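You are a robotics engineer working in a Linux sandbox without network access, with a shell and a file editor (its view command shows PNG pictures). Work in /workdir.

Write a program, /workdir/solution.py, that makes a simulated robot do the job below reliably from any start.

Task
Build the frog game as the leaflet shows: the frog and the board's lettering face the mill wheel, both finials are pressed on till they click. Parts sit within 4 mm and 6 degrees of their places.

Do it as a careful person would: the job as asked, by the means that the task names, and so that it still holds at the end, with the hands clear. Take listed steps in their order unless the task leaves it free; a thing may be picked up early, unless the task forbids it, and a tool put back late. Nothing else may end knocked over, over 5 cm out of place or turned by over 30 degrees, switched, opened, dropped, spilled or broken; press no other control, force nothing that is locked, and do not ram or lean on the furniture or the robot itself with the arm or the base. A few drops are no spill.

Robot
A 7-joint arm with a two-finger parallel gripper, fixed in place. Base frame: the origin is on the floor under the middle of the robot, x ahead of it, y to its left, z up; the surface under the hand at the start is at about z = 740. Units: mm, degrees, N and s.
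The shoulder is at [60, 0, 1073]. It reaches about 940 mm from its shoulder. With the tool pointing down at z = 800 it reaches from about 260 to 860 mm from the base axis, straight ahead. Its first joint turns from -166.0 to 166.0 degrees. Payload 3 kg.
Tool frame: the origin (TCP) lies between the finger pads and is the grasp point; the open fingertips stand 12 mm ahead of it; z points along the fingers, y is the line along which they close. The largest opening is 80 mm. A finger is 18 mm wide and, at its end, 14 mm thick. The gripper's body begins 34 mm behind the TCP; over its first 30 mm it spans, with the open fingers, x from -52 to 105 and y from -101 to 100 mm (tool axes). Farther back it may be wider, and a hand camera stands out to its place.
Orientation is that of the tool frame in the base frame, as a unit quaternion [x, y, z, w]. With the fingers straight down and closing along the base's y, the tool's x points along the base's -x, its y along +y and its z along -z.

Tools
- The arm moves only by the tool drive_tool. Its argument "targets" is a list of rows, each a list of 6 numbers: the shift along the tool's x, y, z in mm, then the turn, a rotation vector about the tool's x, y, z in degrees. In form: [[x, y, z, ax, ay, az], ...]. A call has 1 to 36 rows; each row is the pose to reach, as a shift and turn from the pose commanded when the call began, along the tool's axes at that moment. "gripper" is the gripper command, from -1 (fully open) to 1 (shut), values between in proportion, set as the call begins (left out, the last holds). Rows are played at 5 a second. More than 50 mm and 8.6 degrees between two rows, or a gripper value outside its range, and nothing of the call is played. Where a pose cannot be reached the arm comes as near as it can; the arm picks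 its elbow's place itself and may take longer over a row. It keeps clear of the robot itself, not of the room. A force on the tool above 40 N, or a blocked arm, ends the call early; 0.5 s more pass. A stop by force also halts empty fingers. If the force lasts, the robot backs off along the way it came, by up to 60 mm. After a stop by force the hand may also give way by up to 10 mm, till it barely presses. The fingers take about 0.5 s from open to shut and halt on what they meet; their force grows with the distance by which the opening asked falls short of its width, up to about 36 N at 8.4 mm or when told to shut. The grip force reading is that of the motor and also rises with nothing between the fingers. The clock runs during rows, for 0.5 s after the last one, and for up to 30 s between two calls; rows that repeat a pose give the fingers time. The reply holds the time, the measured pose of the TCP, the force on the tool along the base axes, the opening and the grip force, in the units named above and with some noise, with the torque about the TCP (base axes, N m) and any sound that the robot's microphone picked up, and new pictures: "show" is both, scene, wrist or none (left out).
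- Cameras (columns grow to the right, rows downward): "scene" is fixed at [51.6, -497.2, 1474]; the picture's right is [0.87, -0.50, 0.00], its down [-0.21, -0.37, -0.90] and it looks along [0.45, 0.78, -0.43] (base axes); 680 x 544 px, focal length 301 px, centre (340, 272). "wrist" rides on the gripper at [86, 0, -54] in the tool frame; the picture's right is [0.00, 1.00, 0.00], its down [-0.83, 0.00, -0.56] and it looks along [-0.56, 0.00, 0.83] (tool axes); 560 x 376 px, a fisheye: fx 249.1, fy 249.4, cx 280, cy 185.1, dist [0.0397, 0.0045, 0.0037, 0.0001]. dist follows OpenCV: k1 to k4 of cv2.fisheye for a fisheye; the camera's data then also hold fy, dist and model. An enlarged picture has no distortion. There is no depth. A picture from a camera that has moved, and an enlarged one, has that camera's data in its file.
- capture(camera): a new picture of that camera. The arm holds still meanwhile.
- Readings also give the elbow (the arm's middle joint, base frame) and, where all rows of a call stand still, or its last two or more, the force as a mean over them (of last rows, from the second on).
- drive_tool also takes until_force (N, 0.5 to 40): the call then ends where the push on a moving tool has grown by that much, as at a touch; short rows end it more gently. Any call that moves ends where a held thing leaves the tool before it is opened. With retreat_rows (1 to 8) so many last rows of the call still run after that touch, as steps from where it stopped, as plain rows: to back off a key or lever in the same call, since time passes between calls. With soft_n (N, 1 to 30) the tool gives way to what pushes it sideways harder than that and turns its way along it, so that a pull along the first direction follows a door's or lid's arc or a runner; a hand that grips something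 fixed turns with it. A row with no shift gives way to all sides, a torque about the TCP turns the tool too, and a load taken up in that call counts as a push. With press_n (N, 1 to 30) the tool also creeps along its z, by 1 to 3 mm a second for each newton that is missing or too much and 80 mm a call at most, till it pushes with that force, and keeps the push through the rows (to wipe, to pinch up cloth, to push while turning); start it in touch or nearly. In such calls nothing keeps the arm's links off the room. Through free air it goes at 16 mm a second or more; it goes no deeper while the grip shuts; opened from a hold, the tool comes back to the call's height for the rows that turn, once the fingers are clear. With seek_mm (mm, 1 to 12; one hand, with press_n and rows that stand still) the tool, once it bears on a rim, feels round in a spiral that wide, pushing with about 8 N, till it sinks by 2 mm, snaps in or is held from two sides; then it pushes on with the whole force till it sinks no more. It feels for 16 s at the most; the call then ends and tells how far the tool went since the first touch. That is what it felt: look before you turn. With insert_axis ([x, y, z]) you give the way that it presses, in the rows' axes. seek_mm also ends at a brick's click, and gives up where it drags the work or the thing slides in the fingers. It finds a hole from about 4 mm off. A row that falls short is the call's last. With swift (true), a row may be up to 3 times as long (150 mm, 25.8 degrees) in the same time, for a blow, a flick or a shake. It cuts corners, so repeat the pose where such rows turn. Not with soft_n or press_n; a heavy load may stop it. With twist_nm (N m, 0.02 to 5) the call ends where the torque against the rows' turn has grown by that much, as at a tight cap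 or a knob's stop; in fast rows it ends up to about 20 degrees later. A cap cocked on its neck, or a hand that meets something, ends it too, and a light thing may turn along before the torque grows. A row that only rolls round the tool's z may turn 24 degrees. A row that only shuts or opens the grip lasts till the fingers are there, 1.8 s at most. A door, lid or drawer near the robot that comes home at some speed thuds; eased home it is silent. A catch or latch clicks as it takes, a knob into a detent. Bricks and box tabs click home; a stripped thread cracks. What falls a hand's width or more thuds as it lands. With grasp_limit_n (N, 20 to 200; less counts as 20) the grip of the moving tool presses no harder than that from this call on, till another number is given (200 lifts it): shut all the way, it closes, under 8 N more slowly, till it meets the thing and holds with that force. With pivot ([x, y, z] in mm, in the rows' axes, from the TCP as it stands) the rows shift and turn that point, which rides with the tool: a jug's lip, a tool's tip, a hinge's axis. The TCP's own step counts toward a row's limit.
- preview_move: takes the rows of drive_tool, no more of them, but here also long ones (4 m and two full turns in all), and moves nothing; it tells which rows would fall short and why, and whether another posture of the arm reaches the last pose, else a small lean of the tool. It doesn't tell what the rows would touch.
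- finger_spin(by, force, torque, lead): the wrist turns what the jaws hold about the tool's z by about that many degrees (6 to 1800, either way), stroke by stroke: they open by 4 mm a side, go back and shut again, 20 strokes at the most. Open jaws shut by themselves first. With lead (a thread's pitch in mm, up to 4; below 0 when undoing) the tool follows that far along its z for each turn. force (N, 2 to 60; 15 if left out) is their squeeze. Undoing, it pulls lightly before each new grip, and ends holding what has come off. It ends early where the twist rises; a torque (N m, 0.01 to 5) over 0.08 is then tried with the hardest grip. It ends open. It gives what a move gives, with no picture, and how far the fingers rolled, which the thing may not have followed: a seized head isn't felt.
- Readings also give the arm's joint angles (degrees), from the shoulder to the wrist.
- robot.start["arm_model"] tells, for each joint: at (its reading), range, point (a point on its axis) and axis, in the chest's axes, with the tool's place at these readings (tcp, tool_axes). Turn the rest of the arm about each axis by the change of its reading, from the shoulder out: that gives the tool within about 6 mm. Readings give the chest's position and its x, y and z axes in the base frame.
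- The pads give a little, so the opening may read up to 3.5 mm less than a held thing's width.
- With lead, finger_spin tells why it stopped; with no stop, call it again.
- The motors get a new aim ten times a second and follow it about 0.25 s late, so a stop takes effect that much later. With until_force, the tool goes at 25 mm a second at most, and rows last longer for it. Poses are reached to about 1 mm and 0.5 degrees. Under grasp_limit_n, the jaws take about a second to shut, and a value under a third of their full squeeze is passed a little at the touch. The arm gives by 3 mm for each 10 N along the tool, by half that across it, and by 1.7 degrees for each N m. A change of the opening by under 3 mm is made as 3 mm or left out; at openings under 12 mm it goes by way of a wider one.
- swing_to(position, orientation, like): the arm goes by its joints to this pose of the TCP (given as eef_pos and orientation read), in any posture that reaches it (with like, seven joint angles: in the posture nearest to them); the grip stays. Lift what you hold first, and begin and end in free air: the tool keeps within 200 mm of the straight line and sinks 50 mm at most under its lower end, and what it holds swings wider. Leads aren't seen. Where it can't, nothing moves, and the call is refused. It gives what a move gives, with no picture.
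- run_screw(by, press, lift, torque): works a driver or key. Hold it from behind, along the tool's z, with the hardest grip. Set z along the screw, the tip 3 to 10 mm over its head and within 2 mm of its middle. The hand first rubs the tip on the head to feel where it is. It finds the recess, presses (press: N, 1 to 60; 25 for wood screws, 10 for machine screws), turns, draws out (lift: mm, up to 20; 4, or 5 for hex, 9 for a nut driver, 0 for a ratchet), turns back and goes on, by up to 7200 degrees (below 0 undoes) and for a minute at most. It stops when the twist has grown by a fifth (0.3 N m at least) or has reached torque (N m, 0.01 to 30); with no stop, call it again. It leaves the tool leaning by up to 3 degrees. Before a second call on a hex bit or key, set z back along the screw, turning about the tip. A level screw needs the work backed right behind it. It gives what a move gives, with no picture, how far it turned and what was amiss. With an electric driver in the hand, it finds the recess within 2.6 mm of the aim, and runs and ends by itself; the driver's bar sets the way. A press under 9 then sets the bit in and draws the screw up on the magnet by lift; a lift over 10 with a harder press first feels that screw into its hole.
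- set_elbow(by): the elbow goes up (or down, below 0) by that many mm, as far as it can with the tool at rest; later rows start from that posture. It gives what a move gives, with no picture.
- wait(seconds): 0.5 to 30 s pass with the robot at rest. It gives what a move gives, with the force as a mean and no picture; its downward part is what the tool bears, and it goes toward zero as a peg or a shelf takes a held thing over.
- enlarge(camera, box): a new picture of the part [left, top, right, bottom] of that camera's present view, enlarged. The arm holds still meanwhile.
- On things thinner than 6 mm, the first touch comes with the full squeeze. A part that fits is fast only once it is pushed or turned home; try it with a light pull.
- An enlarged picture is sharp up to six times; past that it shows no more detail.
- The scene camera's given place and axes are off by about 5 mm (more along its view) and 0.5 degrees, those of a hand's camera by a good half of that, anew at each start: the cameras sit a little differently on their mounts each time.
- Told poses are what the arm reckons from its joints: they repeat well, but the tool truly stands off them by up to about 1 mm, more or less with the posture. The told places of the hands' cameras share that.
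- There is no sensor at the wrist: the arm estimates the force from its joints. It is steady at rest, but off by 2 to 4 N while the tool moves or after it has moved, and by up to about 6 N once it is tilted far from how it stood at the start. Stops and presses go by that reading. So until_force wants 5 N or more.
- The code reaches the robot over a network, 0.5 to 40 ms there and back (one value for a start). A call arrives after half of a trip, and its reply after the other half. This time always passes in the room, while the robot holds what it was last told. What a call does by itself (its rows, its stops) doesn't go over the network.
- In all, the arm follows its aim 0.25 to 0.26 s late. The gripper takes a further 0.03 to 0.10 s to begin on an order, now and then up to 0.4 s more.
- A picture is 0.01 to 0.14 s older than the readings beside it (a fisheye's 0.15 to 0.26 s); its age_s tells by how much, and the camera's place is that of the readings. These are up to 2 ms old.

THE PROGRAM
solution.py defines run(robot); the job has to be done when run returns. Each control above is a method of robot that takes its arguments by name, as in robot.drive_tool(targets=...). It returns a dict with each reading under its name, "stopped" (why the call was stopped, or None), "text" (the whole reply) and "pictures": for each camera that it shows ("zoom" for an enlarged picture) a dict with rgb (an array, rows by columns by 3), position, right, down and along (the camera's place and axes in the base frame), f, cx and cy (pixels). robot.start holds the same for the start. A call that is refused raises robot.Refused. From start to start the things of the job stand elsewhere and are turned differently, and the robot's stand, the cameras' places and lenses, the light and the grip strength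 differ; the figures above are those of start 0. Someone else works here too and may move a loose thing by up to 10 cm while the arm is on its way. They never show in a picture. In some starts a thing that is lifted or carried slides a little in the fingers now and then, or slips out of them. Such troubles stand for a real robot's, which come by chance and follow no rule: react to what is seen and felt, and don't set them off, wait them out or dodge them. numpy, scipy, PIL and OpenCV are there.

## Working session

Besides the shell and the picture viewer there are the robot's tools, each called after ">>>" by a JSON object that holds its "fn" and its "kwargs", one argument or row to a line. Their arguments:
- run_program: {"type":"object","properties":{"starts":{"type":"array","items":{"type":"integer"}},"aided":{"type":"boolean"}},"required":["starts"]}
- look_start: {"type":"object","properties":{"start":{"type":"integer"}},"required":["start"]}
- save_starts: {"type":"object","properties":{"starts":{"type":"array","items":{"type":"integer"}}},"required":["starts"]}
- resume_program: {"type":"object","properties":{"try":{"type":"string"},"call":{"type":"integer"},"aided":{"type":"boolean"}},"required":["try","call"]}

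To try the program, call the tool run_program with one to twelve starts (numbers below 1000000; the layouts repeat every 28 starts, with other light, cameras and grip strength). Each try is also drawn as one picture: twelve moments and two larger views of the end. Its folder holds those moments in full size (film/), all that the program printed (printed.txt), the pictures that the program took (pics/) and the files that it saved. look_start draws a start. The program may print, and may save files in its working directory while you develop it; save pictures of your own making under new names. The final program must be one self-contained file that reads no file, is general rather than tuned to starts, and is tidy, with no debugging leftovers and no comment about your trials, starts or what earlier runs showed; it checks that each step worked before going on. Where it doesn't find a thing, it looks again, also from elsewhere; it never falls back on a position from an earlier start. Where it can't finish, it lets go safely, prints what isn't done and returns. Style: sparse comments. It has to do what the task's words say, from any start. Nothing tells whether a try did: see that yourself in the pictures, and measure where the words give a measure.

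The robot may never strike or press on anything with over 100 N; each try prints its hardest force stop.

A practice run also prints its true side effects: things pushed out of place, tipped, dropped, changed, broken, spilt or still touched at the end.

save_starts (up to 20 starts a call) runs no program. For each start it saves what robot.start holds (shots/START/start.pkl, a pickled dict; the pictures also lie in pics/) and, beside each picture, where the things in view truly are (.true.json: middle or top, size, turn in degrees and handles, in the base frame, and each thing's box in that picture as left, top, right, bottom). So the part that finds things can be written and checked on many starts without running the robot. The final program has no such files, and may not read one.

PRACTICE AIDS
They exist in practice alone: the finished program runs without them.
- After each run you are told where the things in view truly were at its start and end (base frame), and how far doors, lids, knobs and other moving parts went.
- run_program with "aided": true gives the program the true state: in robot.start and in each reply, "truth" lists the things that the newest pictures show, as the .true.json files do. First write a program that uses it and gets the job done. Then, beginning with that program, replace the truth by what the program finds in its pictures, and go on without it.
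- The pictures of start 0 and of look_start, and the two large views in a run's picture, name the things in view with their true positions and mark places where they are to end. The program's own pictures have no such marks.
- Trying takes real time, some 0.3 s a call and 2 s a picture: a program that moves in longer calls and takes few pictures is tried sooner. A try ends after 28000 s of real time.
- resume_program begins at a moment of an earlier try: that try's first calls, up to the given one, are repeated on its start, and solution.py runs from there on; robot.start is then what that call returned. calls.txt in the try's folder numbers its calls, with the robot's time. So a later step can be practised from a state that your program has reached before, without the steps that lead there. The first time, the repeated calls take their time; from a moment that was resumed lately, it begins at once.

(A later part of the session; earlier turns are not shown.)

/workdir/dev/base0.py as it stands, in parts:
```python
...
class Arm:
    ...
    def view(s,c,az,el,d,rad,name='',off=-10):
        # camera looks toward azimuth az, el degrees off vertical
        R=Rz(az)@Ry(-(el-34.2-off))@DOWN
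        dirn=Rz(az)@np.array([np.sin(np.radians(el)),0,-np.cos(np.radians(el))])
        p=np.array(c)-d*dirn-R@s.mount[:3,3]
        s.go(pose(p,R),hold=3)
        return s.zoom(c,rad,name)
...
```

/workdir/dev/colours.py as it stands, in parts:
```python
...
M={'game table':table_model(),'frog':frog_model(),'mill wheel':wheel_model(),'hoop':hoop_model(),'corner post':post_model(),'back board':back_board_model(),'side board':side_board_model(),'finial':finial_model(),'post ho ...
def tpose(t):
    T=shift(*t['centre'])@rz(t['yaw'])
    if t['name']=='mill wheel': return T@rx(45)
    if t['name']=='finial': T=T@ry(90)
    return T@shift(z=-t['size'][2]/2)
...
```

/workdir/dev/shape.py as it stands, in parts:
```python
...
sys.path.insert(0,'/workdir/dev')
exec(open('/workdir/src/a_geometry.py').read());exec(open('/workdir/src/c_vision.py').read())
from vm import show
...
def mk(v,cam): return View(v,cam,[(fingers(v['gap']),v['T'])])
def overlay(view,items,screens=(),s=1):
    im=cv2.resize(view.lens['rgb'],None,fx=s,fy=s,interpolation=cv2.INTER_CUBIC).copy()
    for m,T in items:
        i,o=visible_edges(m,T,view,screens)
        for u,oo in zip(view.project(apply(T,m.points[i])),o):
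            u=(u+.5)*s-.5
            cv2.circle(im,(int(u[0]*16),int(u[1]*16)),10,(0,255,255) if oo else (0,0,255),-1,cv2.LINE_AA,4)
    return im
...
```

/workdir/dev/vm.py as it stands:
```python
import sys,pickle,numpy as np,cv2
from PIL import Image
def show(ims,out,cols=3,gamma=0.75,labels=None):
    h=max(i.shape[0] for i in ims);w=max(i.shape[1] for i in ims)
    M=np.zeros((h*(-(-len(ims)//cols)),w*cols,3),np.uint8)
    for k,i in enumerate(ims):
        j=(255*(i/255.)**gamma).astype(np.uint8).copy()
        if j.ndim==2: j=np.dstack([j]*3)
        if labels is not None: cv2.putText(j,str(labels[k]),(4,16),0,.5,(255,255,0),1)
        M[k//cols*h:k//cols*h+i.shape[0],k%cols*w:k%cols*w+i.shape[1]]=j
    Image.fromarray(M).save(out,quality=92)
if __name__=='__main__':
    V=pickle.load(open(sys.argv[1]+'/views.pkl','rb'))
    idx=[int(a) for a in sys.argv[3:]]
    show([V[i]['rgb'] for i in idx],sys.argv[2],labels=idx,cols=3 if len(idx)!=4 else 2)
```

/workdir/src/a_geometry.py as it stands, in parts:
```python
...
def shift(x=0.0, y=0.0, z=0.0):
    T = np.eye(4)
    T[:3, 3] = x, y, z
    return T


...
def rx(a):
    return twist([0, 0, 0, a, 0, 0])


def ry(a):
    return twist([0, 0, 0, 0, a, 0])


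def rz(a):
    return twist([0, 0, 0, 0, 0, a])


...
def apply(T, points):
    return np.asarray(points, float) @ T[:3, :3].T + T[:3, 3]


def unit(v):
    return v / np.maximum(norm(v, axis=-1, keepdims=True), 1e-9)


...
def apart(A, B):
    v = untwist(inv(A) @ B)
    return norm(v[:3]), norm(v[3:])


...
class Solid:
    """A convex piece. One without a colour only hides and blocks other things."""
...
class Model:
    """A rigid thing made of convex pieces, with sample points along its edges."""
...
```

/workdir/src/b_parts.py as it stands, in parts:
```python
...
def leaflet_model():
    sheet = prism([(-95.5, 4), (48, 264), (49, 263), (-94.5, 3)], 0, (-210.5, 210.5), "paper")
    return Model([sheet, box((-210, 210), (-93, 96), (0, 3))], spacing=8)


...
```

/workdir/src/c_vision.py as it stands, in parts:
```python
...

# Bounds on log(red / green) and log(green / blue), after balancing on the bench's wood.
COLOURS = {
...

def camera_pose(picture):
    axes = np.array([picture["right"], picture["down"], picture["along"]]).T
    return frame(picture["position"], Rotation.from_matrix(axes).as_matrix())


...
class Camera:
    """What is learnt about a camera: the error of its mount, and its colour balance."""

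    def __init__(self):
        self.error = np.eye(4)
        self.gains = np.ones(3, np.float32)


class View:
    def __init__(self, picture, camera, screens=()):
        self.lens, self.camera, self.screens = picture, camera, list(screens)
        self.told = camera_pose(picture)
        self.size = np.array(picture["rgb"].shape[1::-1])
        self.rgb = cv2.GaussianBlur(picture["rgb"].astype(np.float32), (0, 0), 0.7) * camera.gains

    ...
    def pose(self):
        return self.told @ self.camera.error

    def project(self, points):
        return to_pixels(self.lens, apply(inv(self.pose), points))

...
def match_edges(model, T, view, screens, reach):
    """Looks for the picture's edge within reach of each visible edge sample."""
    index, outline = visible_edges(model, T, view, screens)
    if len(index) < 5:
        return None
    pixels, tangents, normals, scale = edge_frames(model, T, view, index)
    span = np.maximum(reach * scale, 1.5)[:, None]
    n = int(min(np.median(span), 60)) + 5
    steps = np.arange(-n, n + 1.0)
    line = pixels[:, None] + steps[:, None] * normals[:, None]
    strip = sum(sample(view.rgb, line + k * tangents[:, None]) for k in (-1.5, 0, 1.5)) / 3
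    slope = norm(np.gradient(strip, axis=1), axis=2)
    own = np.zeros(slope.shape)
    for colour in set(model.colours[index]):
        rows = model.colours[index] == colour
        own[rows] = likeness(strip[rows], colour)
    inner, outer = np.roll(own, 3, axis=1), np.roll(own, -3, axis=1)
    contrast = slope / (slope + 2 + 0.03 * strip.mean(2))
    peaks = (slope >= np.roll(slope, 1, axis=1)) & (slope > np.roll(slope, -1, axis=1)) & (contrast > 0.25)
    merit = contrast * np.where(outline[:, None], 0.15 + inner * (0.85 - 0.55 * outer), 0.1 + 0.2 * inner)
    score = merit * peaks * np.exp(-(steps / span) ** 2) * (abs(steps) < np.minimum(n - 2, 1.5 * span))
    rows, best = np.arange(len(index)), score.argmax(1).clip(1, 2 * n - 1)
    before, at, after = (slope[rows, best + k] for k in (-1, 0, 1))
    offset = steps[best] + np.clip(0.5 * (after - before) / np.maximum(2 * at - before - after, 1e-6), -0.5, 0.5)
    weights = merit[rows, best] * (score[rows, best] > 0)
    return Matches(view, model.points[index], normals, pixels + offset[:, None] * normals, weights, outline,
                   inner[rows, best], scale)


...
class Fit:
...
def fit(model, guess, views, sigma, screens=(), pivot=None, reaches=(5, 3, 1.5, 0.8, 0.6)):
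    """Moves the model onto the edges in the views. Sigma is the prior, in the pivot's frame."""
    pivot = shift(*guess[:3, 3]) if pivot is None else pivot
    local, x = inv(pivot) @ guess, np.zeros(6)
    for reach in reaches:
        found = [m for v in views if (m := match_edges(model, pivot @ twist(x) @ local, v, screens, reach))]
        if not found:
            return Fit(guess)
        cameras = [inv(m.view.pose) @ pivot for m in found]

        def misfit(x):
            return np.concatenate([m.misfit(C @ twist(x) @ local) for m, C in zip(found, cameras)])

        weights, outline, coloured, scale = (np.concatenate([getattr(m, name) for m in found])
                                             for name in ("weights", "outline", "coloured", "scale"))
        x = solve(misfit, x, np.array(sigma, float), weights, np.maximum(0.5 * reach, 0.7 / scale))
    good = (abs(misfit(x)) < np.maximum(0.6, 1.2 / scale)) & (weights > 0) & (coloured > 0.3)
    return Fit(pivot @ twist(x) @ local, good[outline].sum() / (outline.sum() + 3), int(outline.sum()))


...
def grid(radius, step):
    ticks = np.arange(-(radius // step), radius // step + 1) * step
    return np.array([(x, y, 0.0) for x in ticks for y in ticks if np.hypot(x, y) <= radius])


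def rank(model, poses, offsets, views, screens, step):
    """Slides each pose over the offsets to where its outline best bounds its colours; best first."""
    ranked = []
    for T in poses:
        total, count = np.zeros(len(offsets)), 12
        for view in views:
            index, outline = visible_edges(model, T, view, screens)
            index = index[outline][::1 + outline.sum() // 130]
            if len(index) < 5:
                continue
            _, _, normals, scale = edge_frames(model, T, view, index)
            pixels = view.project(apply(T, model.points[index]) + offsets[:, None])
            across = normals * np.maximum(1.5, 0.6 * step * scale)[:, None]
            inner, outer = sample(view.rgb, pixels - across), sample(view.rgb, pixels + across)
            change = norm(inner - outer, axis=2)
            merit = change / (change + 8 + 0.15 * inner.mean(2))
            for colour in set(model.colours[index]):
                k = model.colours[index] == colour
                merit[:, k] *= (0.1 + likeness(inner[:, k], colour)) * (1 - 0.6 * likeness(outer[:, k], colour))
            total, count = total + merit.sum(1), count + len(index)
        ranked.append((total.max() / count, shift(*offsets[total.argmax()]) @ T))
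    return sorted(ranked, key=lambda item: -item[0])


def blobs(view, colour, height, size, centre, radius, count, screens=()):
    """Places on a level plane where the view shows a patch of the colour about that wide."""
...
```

View /workdir/start0/pics/000_scene.png

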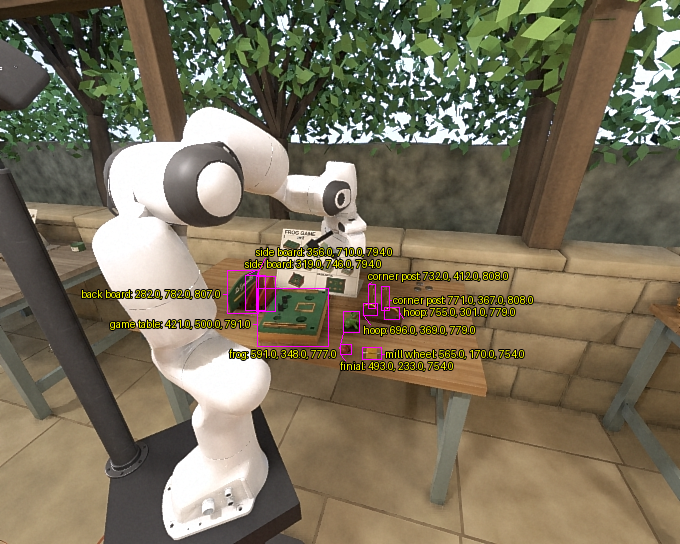

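```bash
cd /workdir && cat > dev/t.py <<'E'
import sys,pickle,glob
sys.path.insert(0,'dev')
from vm import show
ims=[];lab=[]
for s in (0,1,2,3,4,5,13,14,19,21,25,26):
    L=pickle.load(open(f'runs/008_start{s}/views.pkl','rb'))
    ims.append(L[1]['rgb']);lab.append(s)
show(ims,'v/a.jpg',3,labels=lab)
print(L[0]['truth'][:3])
E
python3 dev/t.py; python3 - <<'E'
import pickle
s=pickle.load(open('/workdir/shots/0/start.pkl','rb'))
print(s.keys()); print({k:v for k,v in s['pictures']['wrist'].items() if k!='rgb'}); print(s['arm_model']); print(s['text'])
E
```

```text
[{'name': 'game table', 'centre': [695.0, 2.0, 791.0], 'size': [300.0, 220.0, 102.0], 'yaw': -81.0, 'tilt': 0, 'foot_top_z': [740.0, 842.0]}, {'name': 'corner post', 'centre': [831.0, -250.0, 808.0], 'size': [22.0, 22.0, 125.0], 'yaw': -104.0, 'tilt': 0, 'foot_top_z': [746.0, 871.0]}, {'name': 'hoop', 'centre': [775.0, -246.0, 779.0], 'size': [62.0, 8.0, 67.0], 'yaw': -104.0, 'tilt': 0, 'foot_top_z': [746.0, 813.0]}]
dict_keys(['stopped', 'text', 'time', 'eef_pos', 'orientation', 'wrist_force', 'ft_torque', 'finger_gap', 'grasp_force', 'joint angles', 'elbow', 'chest position', 'chest axes', 'pictures', 'arm_model'])
{'position': array([ 396.6,  237. , 1157.9]), 'right': array([-4.e-04,  1.e+00, -2.e-03]), 'down': array([0.8268, 0.0015, 0.5624]), 'along': array([ 0.5624, -0.0013, -0.8268]), 'f': 249.1, 'cx': 280.0, 'cy': 185.1, 'fy': 249.4, 'dist': array([0.0397, 0.0045, 0.0037, 0.0001]), 'model': 'fisheye', 'age_s': 0.191}
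{'at': [28.84, -12.19, 0.47, 127.3, 0.05, 64.9, 29.23], 'range': [[-164.0, 164.0], [-99.0, 99.0], [-164.0, 164.0], [6.0, 174.0], [-164.0, 164.0], [-33.0, 179.0], [-209.0, 119.0]], 'point': [[60.0, 0.0, 0.0], [60.0, 0.0, 0.0], [1.5, -32.2, 308.9], [71.9, 7.3, 326.3], [405.7, 194.4, 238.1], [405.7, 194.4, 238.1], [482.5, 237.4, 131.1]], 'axis': [[0.0, 0.0, 1.0], [-0.4823, 0.876, 0.0], [-0.185, -0.1018, 0.9775], [-0.4893, 0.8721, -0.0017], [0.7901, 0.4425, -0.4243], [-0.489, 0.8723, -0.0009], [0.0004, -0.0009, -1.0]], 'slides': [False, False, False, False, False, False, False], 'tcp': [482.6, 237.3, 31.1], 'tool_axes': [[-1.0, -0.0008, -0.0004], [-0.0008, 1.0, -0.0009], [0.0004, -0.0009, -1.0]]}
time: 0.0
eef_pos: [482.5, 237.4, 1104.1]
orientation: [0.0, 1.0, 0.0, 0.0]
wrist_force: [0.0, 0.0, 0.0]
ft_torque: [0.0, 0.0, 0.0]
finger_gap: 79.9
grasp_force: 0.0
joint angles: [28.8, -12.2, 0.5, 127.3, 0.1, 64.9, 29.2]
elbow: [72.2, 7.1, 1399.0]
chest position: [0.1, 0.1, 1072.7]
chest axes: [[1.0, 0.0, 0.0], [0.0, 1.0, 0.0], [0.0, 0.0, 1.0]]
```

View /workdir/v/a.jpg

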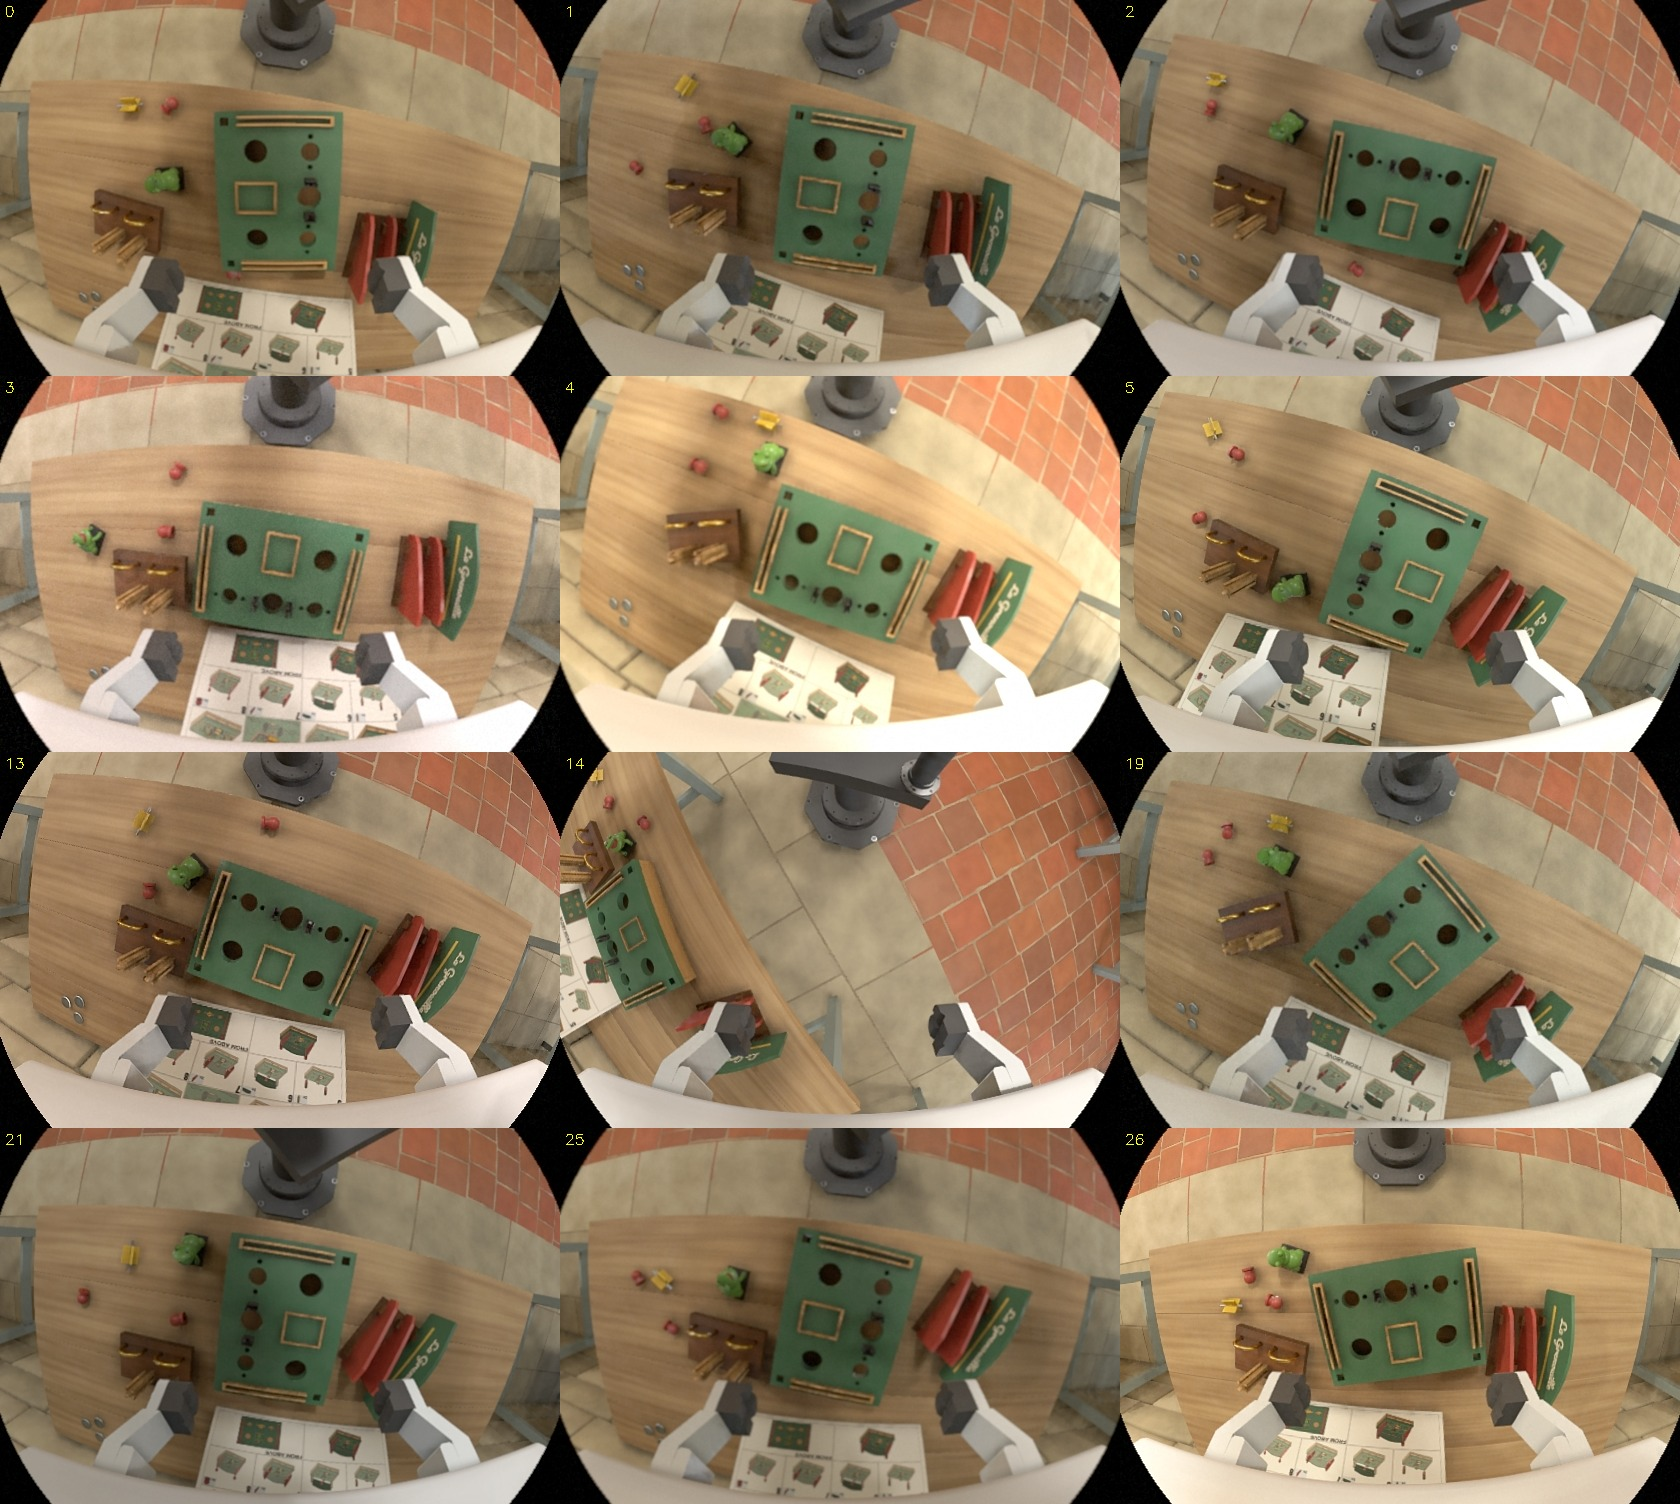

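```bash
cd /workdir && cat > dev/t.py <<'E'
import sys,pickle,glob,numpy as np,cv2
sys.path.insert(0,'dev')
from vm import show
COLOURS = {
    "green": (-1.6, -0.06, -0.1, 0.62, -9, 9),
    "lime": (-1.0, -0.04, 0.55, 3.0, -9, 9),
    "red": (0.58, 3.0, -0.4, 0.7, -9, 9),
    "yellow": (-0.05, 0.55, 0.85, 4.0, -9, 9),
    "brown": (0.22, 0.7, 0.1, 0.95, -9, -0.35),
    "paper": (-0.05, 0.16, -0.05, 0.3, -0.05, 9),
}
paint={'green':(0,160,100),'lime':(150,255,0),'red':(255,0,0),'yellow':(255,255,0),'brown':(90,60,255),'paper':(255,255,255)}
def likeness(rgb,colour,level):
    l=np.log(rgb+4);a=l[...,0]-l[...,1];b=l[...,1]-l[...,2];c=l[...,1]-np.log(level+4)
    a0,a1,b0,b1,c0,c1=COLOURS[colour]
    ins=np.minimum.reduce([a-a0,a1-a,.6*(b-b0),.6*(b1-b),.5*(c-c0),.5*(c1-c)])
    return np.clip(.5+ins/.16,0,1)
ims=[];lab=[]
for s in (0,1,2,3,4,5,13,14,19,21,25,26):
    L=pickle.load(open(f'runs/008_start{s}/views.pkl','rb'))
    print(s,[int(np.median(v['rgb'][...,1])) for v in L[:7]])
    rgb=cv2.GaussianBlur(L[1 if s!=14 else 0]['rgb'].astype(np.float32),(0,0),.7);level=np.median(rgb[...,1])
    o=sum(likeness(rgb,c,level)[...,None]*np.array(paint[c]) for c in paint)
    ims.append(o.clip(0,255).astype(np.uint8));lab.append(s)
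show(ims,'v/a.jpg',3,labels=lab,gamma=1)
E
python3 dev/t.py
```

```text
0 [93, 96, 100, 94, 118, 93, 114]
1 [86, 88, 95, 70, 106, 80, 117]
2 [92, 92, 110, 90, 106, 94, 129]
3 [129, 127, 123, 108, 137, 126, 158]
4 [160, 151, 161, 147, 178, 161, 223]
5 [122, 108, 125, 121, 146, 121, 150]
13 [99, 93, 98, 90, 109, 82, 108]
14 [90, 95, 113, 103, 107, 102, 115]
19 [94, 99, 113, 89, 134, 95, 148]
21 [86, 77, 90, 81, 100, 73, 97]
25 [80, 78, 86, 80, 107, 77, 105]
26 [122, 120, 105, 117, 135, 104, 129]
```

View /workdir/v/a.jpg

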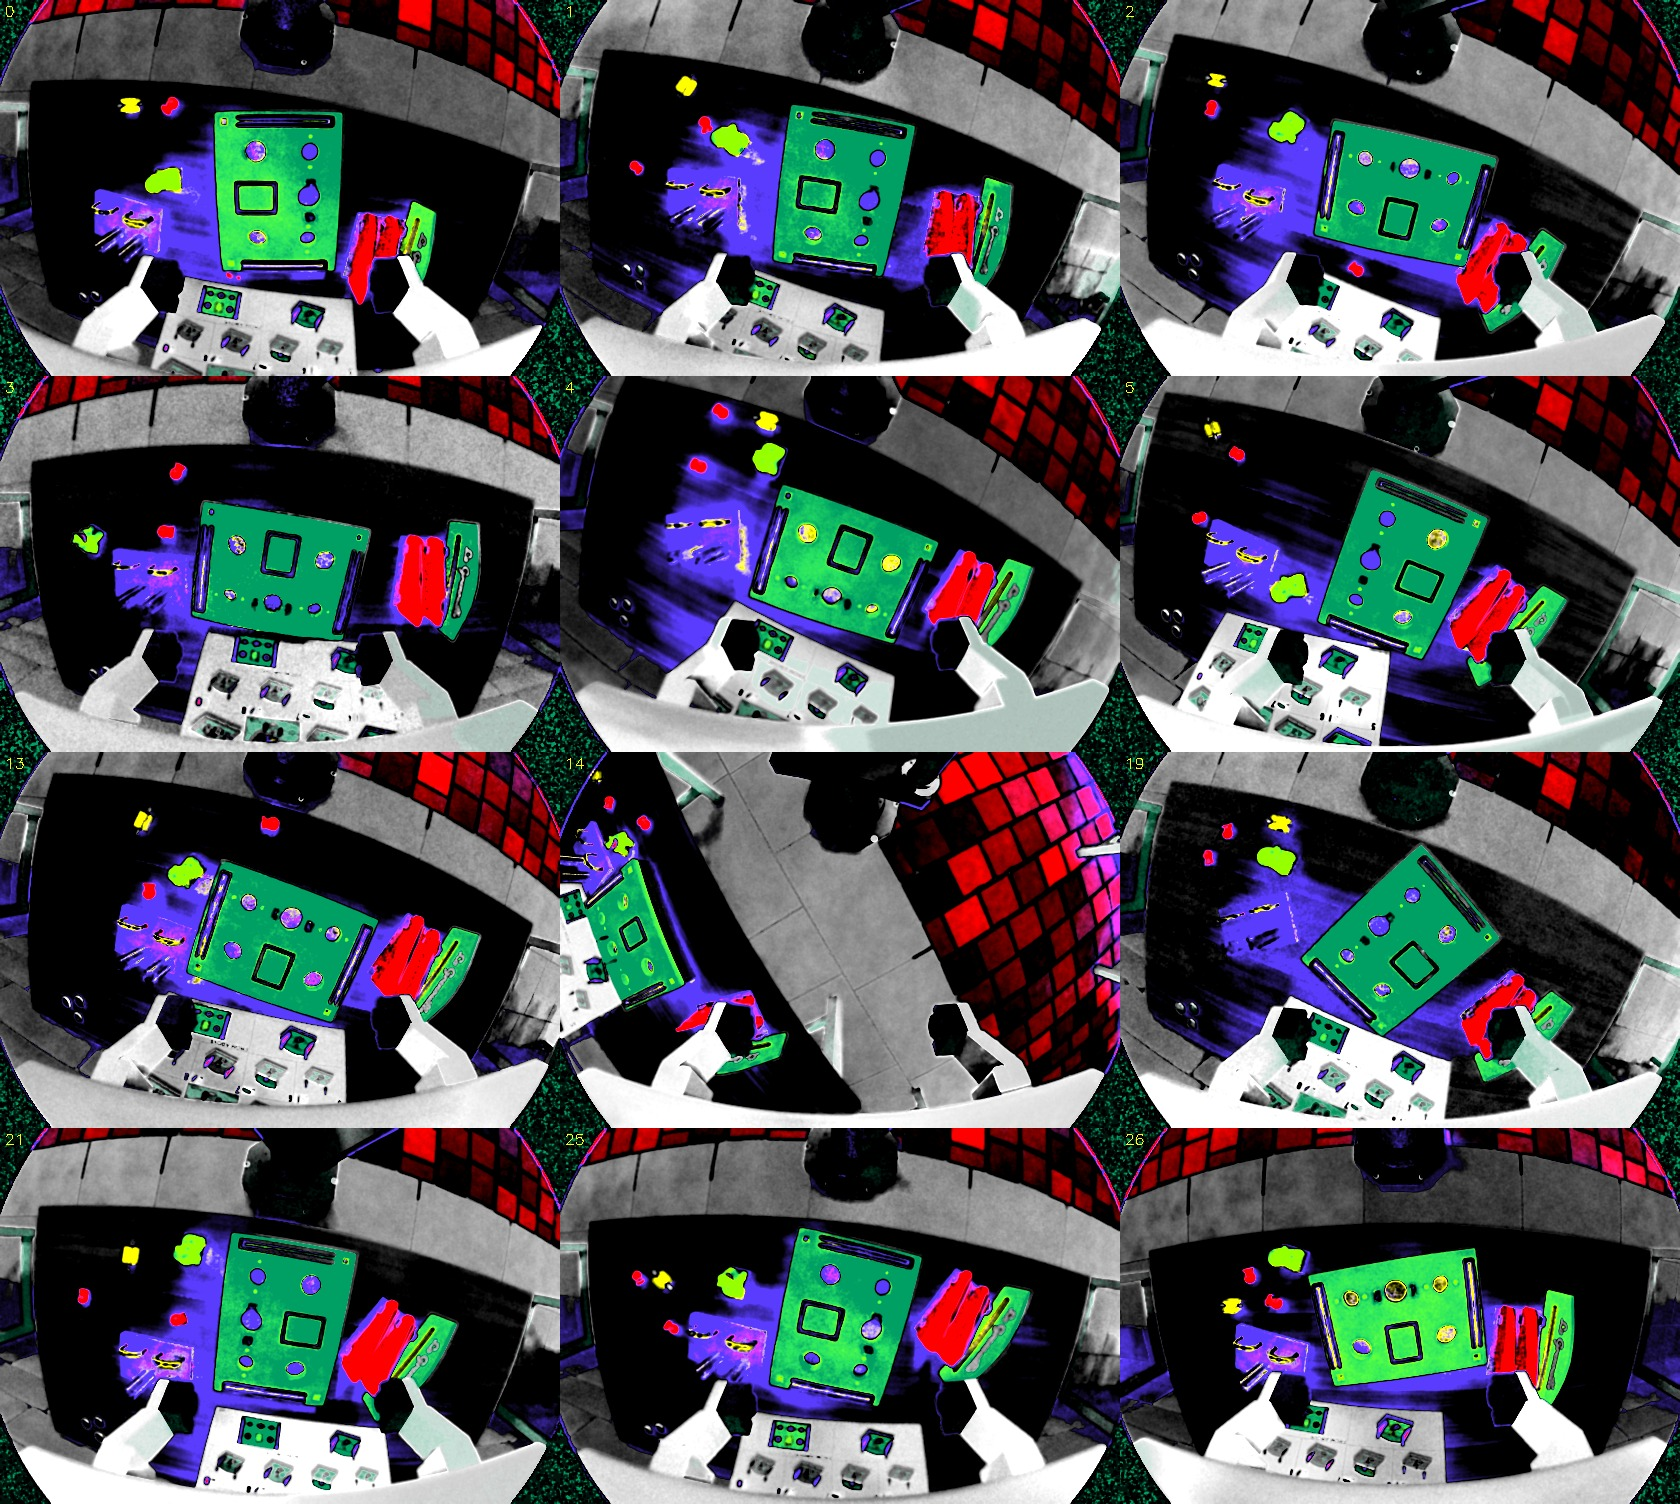

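```bash
cd /workdir && python3 - <<'E'
import re
s=open('src/c_vision.py').read()
a=s.index('# Bounds on');b=s.index('def camera_pose')
s=s[:a]+'''# Bounds on log(red / green) and on log(green / blue).
COLOURS = {
    "green": (-1.6, -0.05, -0.1, 0.7),
    "lime": (-1.0, -0.04, 0.5, 3.0),
    "red": (0.58, 3.0, -0.4, 0.7),
    "yellow": (-0.05, 0.5, 0.85, 4.0),
    "brass": (-0.05, 0.8, 0.85, 4.0),
    "wood": (0.18, 0.65, 0.35, 1.2),
    "brown": (0.18, 0.9, 0.1, 1.1),
    "grey": (-0.12, 0.22, -0.3, 0.6),
    "steel": (-0.12, 0.22, -0.3, 0.5),
    "paper": (-0.08, 0.18, -0.08, 0.32),
}


def likeness(rgb, colour):
    logs = np.log(rgb + np.float32(4))
    a, b = logs[..., 0] - logs[..., 1], logs[..., 1] - logs[..., 2]
    a0, a1, b0, b1 = COLOURS[colour]
    inside = np.minimum(np.minimum(a - a0, a1 - a), 0.6 * np.minimum(b - b0, b1 - b))
    return np.clip(0.5 + inside / 0.16, 0, 1)


def bounding(inner, outer, colours):
    """How far rows of samples inside an edge have their colour, and how far it ends at the edge."""
    own, ends = np.zeros((2, *inner.shape[:2]), np.float32)
    for colour in set(colours):
        rows = colours == colour
        own[rows] = likeness(inner[rows], colour)
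        if colour == "brown":
            ends[rows] = 1.2 * inner[rows, :, 1] < outer[rows, :, 1]
        else:
            ends[rows] = 1 - likeness(outer[rows], colour)
    return own, own * (0.35 + 0.65 * ends)


'''+s[b:]
s=s.replace('''    """What is learnt about a camera: the error of its mount, and its colour balance."""

    def __init__(self):
        self.error = np.eye(4)
        self.gains = np.ones(3, np.float32)
''','''    """Holds what is learnt about the error of a camera's mount."""

    def __init__(self):
        self.error = np.eye(4)
''').replace(' * camera.gains','')
s=s.replace('''    own = np.zeros(slope.shape)
    for colour in set(model.colours[index]):
        rows = model.colours[index] == colour
        own[rows] = likeness(strip[rows], colour)
    inner, outer = np.roll(own, 3, axis=1), np.roll(own, -3, axis=1)
''','''    inner, bounded = bounding(np.roll(strip, 3, axis=1), np.roll(strip, -3, axis=1), model.colours[index])
''').replace('0.15 + inner * (0.85 - 0.55 * outer)','0.15 + 0.85 * bounded')
s=s.replace('''            pixels = view.project(apply(T, model.points[index]) + offsets[:, None])
            across = normals * np.maximum(1.5, 0.6 * step * scale)[:, None]
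''','''            pixels = view.project(apply(T, model.points[index])[:, None] + offsets)
            across = (normals * np.maximum(1.5, 0.6 * step * scale)[:, None])[:, None]
''').replace('''            merit = change / (change + 8 + 0.15 * inner.mean(2))
            for colour in set(model.colours[index]):
                k = model.colours[index] == colour
                merit[:, k] *= (0.1 + likeness(inner[:, k], colour)) * (1 - 0.6 * likeness(outer[:, k], colour))
            total, count = total + merit.sum(1), count + len(index)
''','''            merit = change / (change + 8 + 0.15 * inner.mean(2)) * (0.1 + bounding(inner, outer, model.colours[index])[1])
            total, count = total + merit.sum(0), count + len(index)
''')
s+='''def resting(model, turn):
    """The pose in which the model, turned like that, lies on the plane z = 0 over the origin."""
    x, y, _ = apply(turn, model.middle)
    return shift(-x, -y, -apply(turn, model.hull)[:, 2].min()) @ turn


def search(model, turns, places, radius, views, screens):
    """The best fit of the model lying within the radius of one of the places, turned any way."""
    step = np.clip(model.radius / 18, 3, 10)
    yaws = np.linspace(0, 360, 4 * int(np.clip(0.7 * model.radius / step, 4, 12)), endpoint=False)
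    poses = [shift(*p) @ rz(a) @ resting(model, turn) for p in places for turn in turns for a in yaws]
    ranked = rank(model, poses, grid(radius, step), views, screens, step)
    fits = [fit(model, T, views, LEVEL, screens, reaches=(2 * step, 1.5 * step, step, 2, 1, 0.6)) for _, T in ranked[:6]]
    return max(fits, key=lambda f: f.quality, default=Fit(None))


'''
s=s.replace('''def likeness(rgb''','''LEVEL = (8, 8, 0.5, 0.1, 0.1, 10)


def likeness(rgb''').replace('}\n\n\nLEVEL','}\nLEVEL')
s=s.replace("pivot = shift(*guess[:3, 3]) if pivot is None else pivot","pivot = shift(*apply(guess, model.middle)) if pivot is None else pivot")
open('src/c_vision.py','w').write(s)
s=open('src/a_geometry.py').read()
s+='''def joined(placed):
    return Model([Solid(apply(T, s.corners), s.colour) for model, T in placed for s in model.solids])


'''
open('src/a_geometry.py','w').write(s)
E
cat > dev/det.py <<'E'
from colours import *
import time
I=np.eye(4)
HL=joined([(M['post holder'],I)]+[(M['corner post'],shift(x,25,6)) for x in(-55,5)]+[(M['hoop'],shift(x,-30,6)) for x in(-45,45)])
RL=joined([(M['board rack'],I),(M['back board'],shift(-52,0,8)@rz(90))]+[(M['side board'],shift(x,0,8)) for x in(0,52)])
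LF=leaflet_model()
ims=[];lab=[]
for s in (0,1,2,3,4,5,13,14,19,21,25,26):
    L=pickle.load(open(f'/workdir/runs/008_start{s}/views.pkl','rb'))
    tr=list({(t['name'],tuple(t['centre'])):t for v in L for t in v.get('truth',[])}.values())
    cam=Camera();V=mk(L[1 if s!=14 else 0],cam);V0=mk(L[0],cam)
    sc=[];out=f'{s}:';t0=time.time()
    c=V0.pose[:3,3]
    for name,m,col,h,size,rad,cnt,turn in [('game table',M['game table'],'green',70,200,40,1,I),('side board',RL,'red',50,90,70,1,I),('hoop',HL,'brass',65,30,80,4,I),('leaf',LF,None,0,0,0,0,I),('frog',M['frog'],'lime',45,45,24,2,I),('mill wheel',M['mill wheel'],'yellow',20,30,12,3,rx(45)),('finial',M['finial'],'red',14,27,12,4,ry(90)),('finial',M['finial'],'red',14,27,12,4,ry(90))]:
        vs=[V0] if name=='game table' else [V,V0]
        if col: P=[np.r_[p[:2],740] for p in blobs(vs[0],col,740+h,size,c,560,cnt,sc)]
        else: P=[c+330*unit(c*[1,1,0])];rad=200
        f=search(m,[turn],P,rad,vs,sc)
        if f.pose is None: out+=f' {name[:4]} none';continue
        if name=='game table': c=f.pose[:3,3]
        T=f.pose@{'side board':shift(z=8),'hoop':shift(45,-30,6)}.get(name,I)
        e=min([apart(T,tpose(t)) for t in tr if t['name']==name],default=(0,0))
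        out+=f' | {name[:4]} {f.quality:.2f} {e[0]:.0f},{e[1]:.0f}'
        if f.quality>.3: sc.append((m,f.pose))
    print(out,round(time.time()-t0,1))
    ims.append(overlay(V,sc));lab.append(s)
show(ims,'/workdir/v/a.jpg',3,labels=lab)
E
cd dev && python3 det.py
```

```text
0: | game 0.81 3,0 | side 0.81 3,0 | hoop 0.78 7,0 | leaf 0.97 0,0 | frog 0.51 5,0 | mill 0.62 7,0 | fini 0.73 7,4 | fini 0.66 284,166 15.6
1: | game 0.79 4,0 | side 0.84 4,0 | hoop 0.67 5,0 | leaf 0.97 0,0 | frog 0.66 5,1 | mill 0.75 6,0 | fini 0.75 20,170 | fini 0.66 9,19 16.9
2: | game 0.70 7,0 | side 0.88 7,0 | hoop 0.73 10,0 | leaf 0.94 0,0 | frog 0.79 9,1 | mill 0.66 12,178 | fini 0.71 7,20 | fini 0.83 6,0 16.2
3: | game 0.75 7,1 | side 0.85 7,0 | hoop 0.64 6,0 | leaf 0.95 0,0 | frog 0.72 5,2 mill none | fini 0.66 7,1 | fini 0.71 499,134 15.9
4: | game 0.77 7,0 | side 0.67 5,0 | hoop 0.67 6,0 | leaf 0.92 0,0 | frog 0.64 4,1 | mill 0.66 5,179 | fini 0.76 11,14 | fini 0.68 5,0 16.3
5: | game 0.62 1,0 | side 0.91 2,0 | hoop 0.78 2,0 | leaf 0.71 0,0 | frog 0.72 2,1 | mill 0.75 3,180 | fini 0.78 9,32 | fini 0.74 3,2 16.3
13: | game 0.67 6,0 | side 0.90 6,0 | hoop 0.69 7,0 | leaf 0.96 0,0 | frog 0.80 5,2 | mill 0.67 6,180 | fini 0.77 5,0 | fini 0.71 6,2 16.5
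14: | game 0.63 5,1 | side 0.18 602,102 | hoop 0.61 7,0 | leaf 0.81 0,0 | frog 0.55 5,0 | mill 0.36 7,177 | fini 0.93 7,1 | fini 0.74 27,127 17.5
19: | game 0.66 2,0 | side 0.14 496,27 | hoop 0.65 3,0 | leaf 0.98 0,0 | frog 0.75 3,1 | mill 0.79 2,0 | fini 0.82 7,13 | fini 0.78 3,4 16.2
21: | game 0.74 4,0 | side 0.96 4,0 | hoop 0.65 5,0 | leaf 0.98 0,0 | frog 0.73 6,1 | mill 0.76 5,177 | fini 0.61 32,161 | fini 0.72 4,5 16.7
25: | game 0.80 2,0 | side 0.90 3,0 | hoop 0.71 1,0 | leaf 0.97 0,0 | frog 0.63 2,1 | mill 0.71 1,180 | fini 0.80 3,6 | fini 0.73 5,13 17.0
26: | game 0.82 4,0 | side 0.84 7,0 | hoop 0.73 4,0 | leaf 0.97 0,0 | frog 0.70 4,1 | mill 0.57 4,1 | fini 0.79 7,12 | fini 0.70 3,0 17.0
```

View /workdir/v/a.jpg

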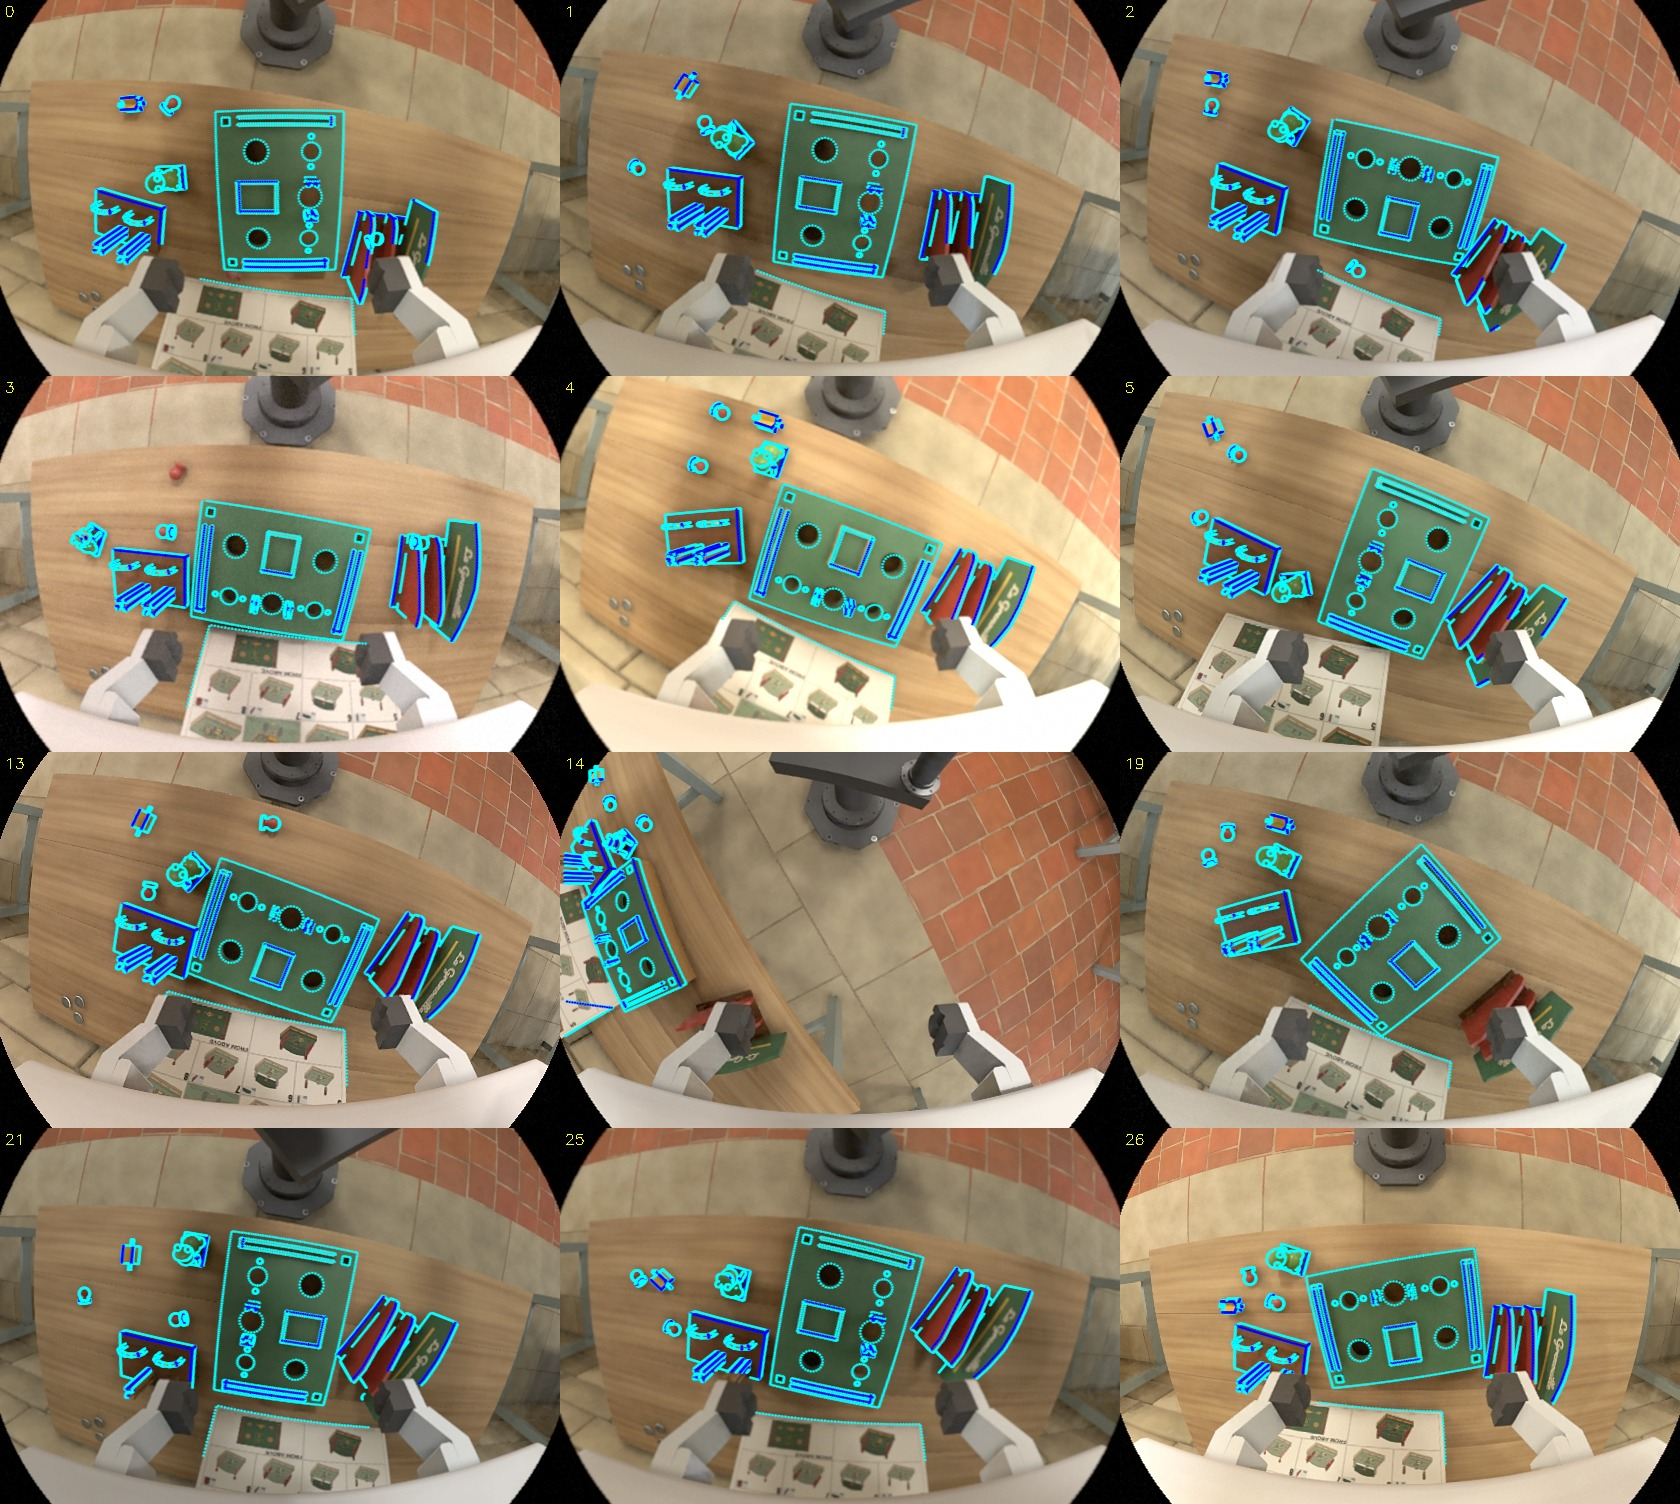

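```bash
cd /workdir && ls runs/005_start7 runs/006_start7 runs/007_start7 | head -40; grep -h -i "frog\|wheel\|finial" runs/00[567]_start7/printed.txt | cut -c1-220 | head -20; tail -5 runs/006_start7/calls.txt | cut -c1-300; python3 - <<'E'
import pickle
for r in (5,6):
    L=pickle.load(open(f'/workdir/runs/00{r}_start7/views.pkl','rb'))
    print([(i,v['name']) for i,v in enumerate(L)])
E
```

```text
runs/005_start7:
calls.txt
film
film.png
pics
printed.txt
solution.py
views.pkl

runs/006_start7:
calls.txt
film
film.png
pics
printed.txt
solution.py
views.pkl

runs/007_start7:
calls.txt
film
film.png
pics
printed.txt
solution.py
finial 26.1 29.1 [-2.4, 0.6, 1.1]
finial 25.5 29.0 [0.4, -1.5, -0.7]
wheel 27.5 29.2 [0.8, -1.5, -2.0]
frog 39.4 29.5 [1.0, 0.1, 0.2]
109 177.3 s drive_tool
110 180.4 s drive_tool
111 181.5 s wait
112 183.2 s drive_tool
113 184.8 s drive_tool
[(0, 'holder'), (1, ''), (2, ''), (3, ''), (4, 'holder'), (5, ''), (6, ''), (7, ''), (8, 'holder'), (9, ''), (10, ''), (11, 'finial'), (12, 'finial'), (13, 'finial'), (14, 'finial'), (15, 'wheel'), (16, 'wheel'), (17, 'wheel'), (18, 'x'), (19, 'frog'), (20, 'frog'), (21, 'frog'), (22, 'frog'), (23, 'rack'), (24, 'rack'), (25, ''), (26, 'rack'), (27, ''), (28, ''), (29, 'rack'), (30, 'rack')]
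[(0, ''), (1, 'post'), (2, 'post'), (3, 'hoop'), (4, 'hoop'), (5, 'hoop2'), (6, 'hoop2'), (7, 'finial'), (8, 'finial'), (9, 'wheel'), (10, 'frog'), (11, 'back'), (12, 'side')]
```

```bash
cd /workdir && sed -n '/def run/,$p' runs/006_start7/solution.py; python3 dev/vm.py runs/006_start7 v/a.jpg 1 3 7 8 9 10
```

```text
def run(robot):
    a=Arm(robot)
    def Z(h): return pose([0,0,h])
    def swing(T,like):
        t=time.time();t0=a.last['time']
        r=a.take(robot.swing_to(position=T[:3,3].tolist(),orientation=Rot.from_matrix(T[:3,:3]).as_quat().tolist(),like=like))
        print('swing',time.time()-t,r['time']-t0,r['text'])
    def test(p,az,tilt,gap,c,rad,name,lift=60,more=()):
        T=pose(p,Rz(az)@Ry(-tilt)@DOWN)
        U=T.copy();U[2,3]=960
        a.go(U,gripper=1-gap/40)
        a.go(Z(30)@T,hold=2);a.go(T,step=10,hold=2);a.go(T)
        r=a.go(T,gripper=1,hold=3);print(name,r['finger_gap'],r['grasp_force'],r['wrist_force'])
        a.go(Z(lift)@T,step=10,hold=3)
        t=time.time()
        a.zoom(np.array(c)+[0,0,lift],rad,name)
        print('zoomtime',time.time()-t)
        for cc,rr in more: a.zoom(np.array(cc)+[0,0,lift],rr,name)
        a.go(Z(8)@T,step=10,until_force=10)
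        r=a.go(Z(-3)@T,step=1,until_force=8);print(r['text'])
        r=a.take(robot.wait(seconds=0.5));print(r['text'])
        a.go(a.T,gripper=1-gap/40,hold=2)
        a.go(U)
    a.zoom((a.T@[0,40,0,1])[:3],20)
    swing(pose([500,250,1000],Rz(52)@DOWN),[30,0,0,120,0,60,-22])
    test([561.3,255.9,842],52,0,50,[561,256,800],70,'post',more=[([561,256,755],20)])
    test([559.3,188,809],142,0,35,[559,188,780],50,'hoop',lift=40,more=[([559,188,750],35)])
    test([559.3,188,783],52,0,76,[559,188,780],50,'hoop2',lift=40,more=[([559+20,188-16,750],15)])
    test([500.5-.62*16,106+.79*16,756],128,45,50,[490,120,754],35,'finial')
    test([500.5-.62*14,106+.79*14,754],128,0,50,[490,120,754],35,'finial')
    test([761,185,763],131,0,55,[761,185,754],45,'wheel')
    test([260.7,290.6,785],171,0,70,[260,290,770],55,'frog')
    test([85,666,850],78,0,35,[85,666,800],130,'back')
    test([187+4,644+20,810],78,0,35,[187,644,790],100,'side')
    a.save()
```

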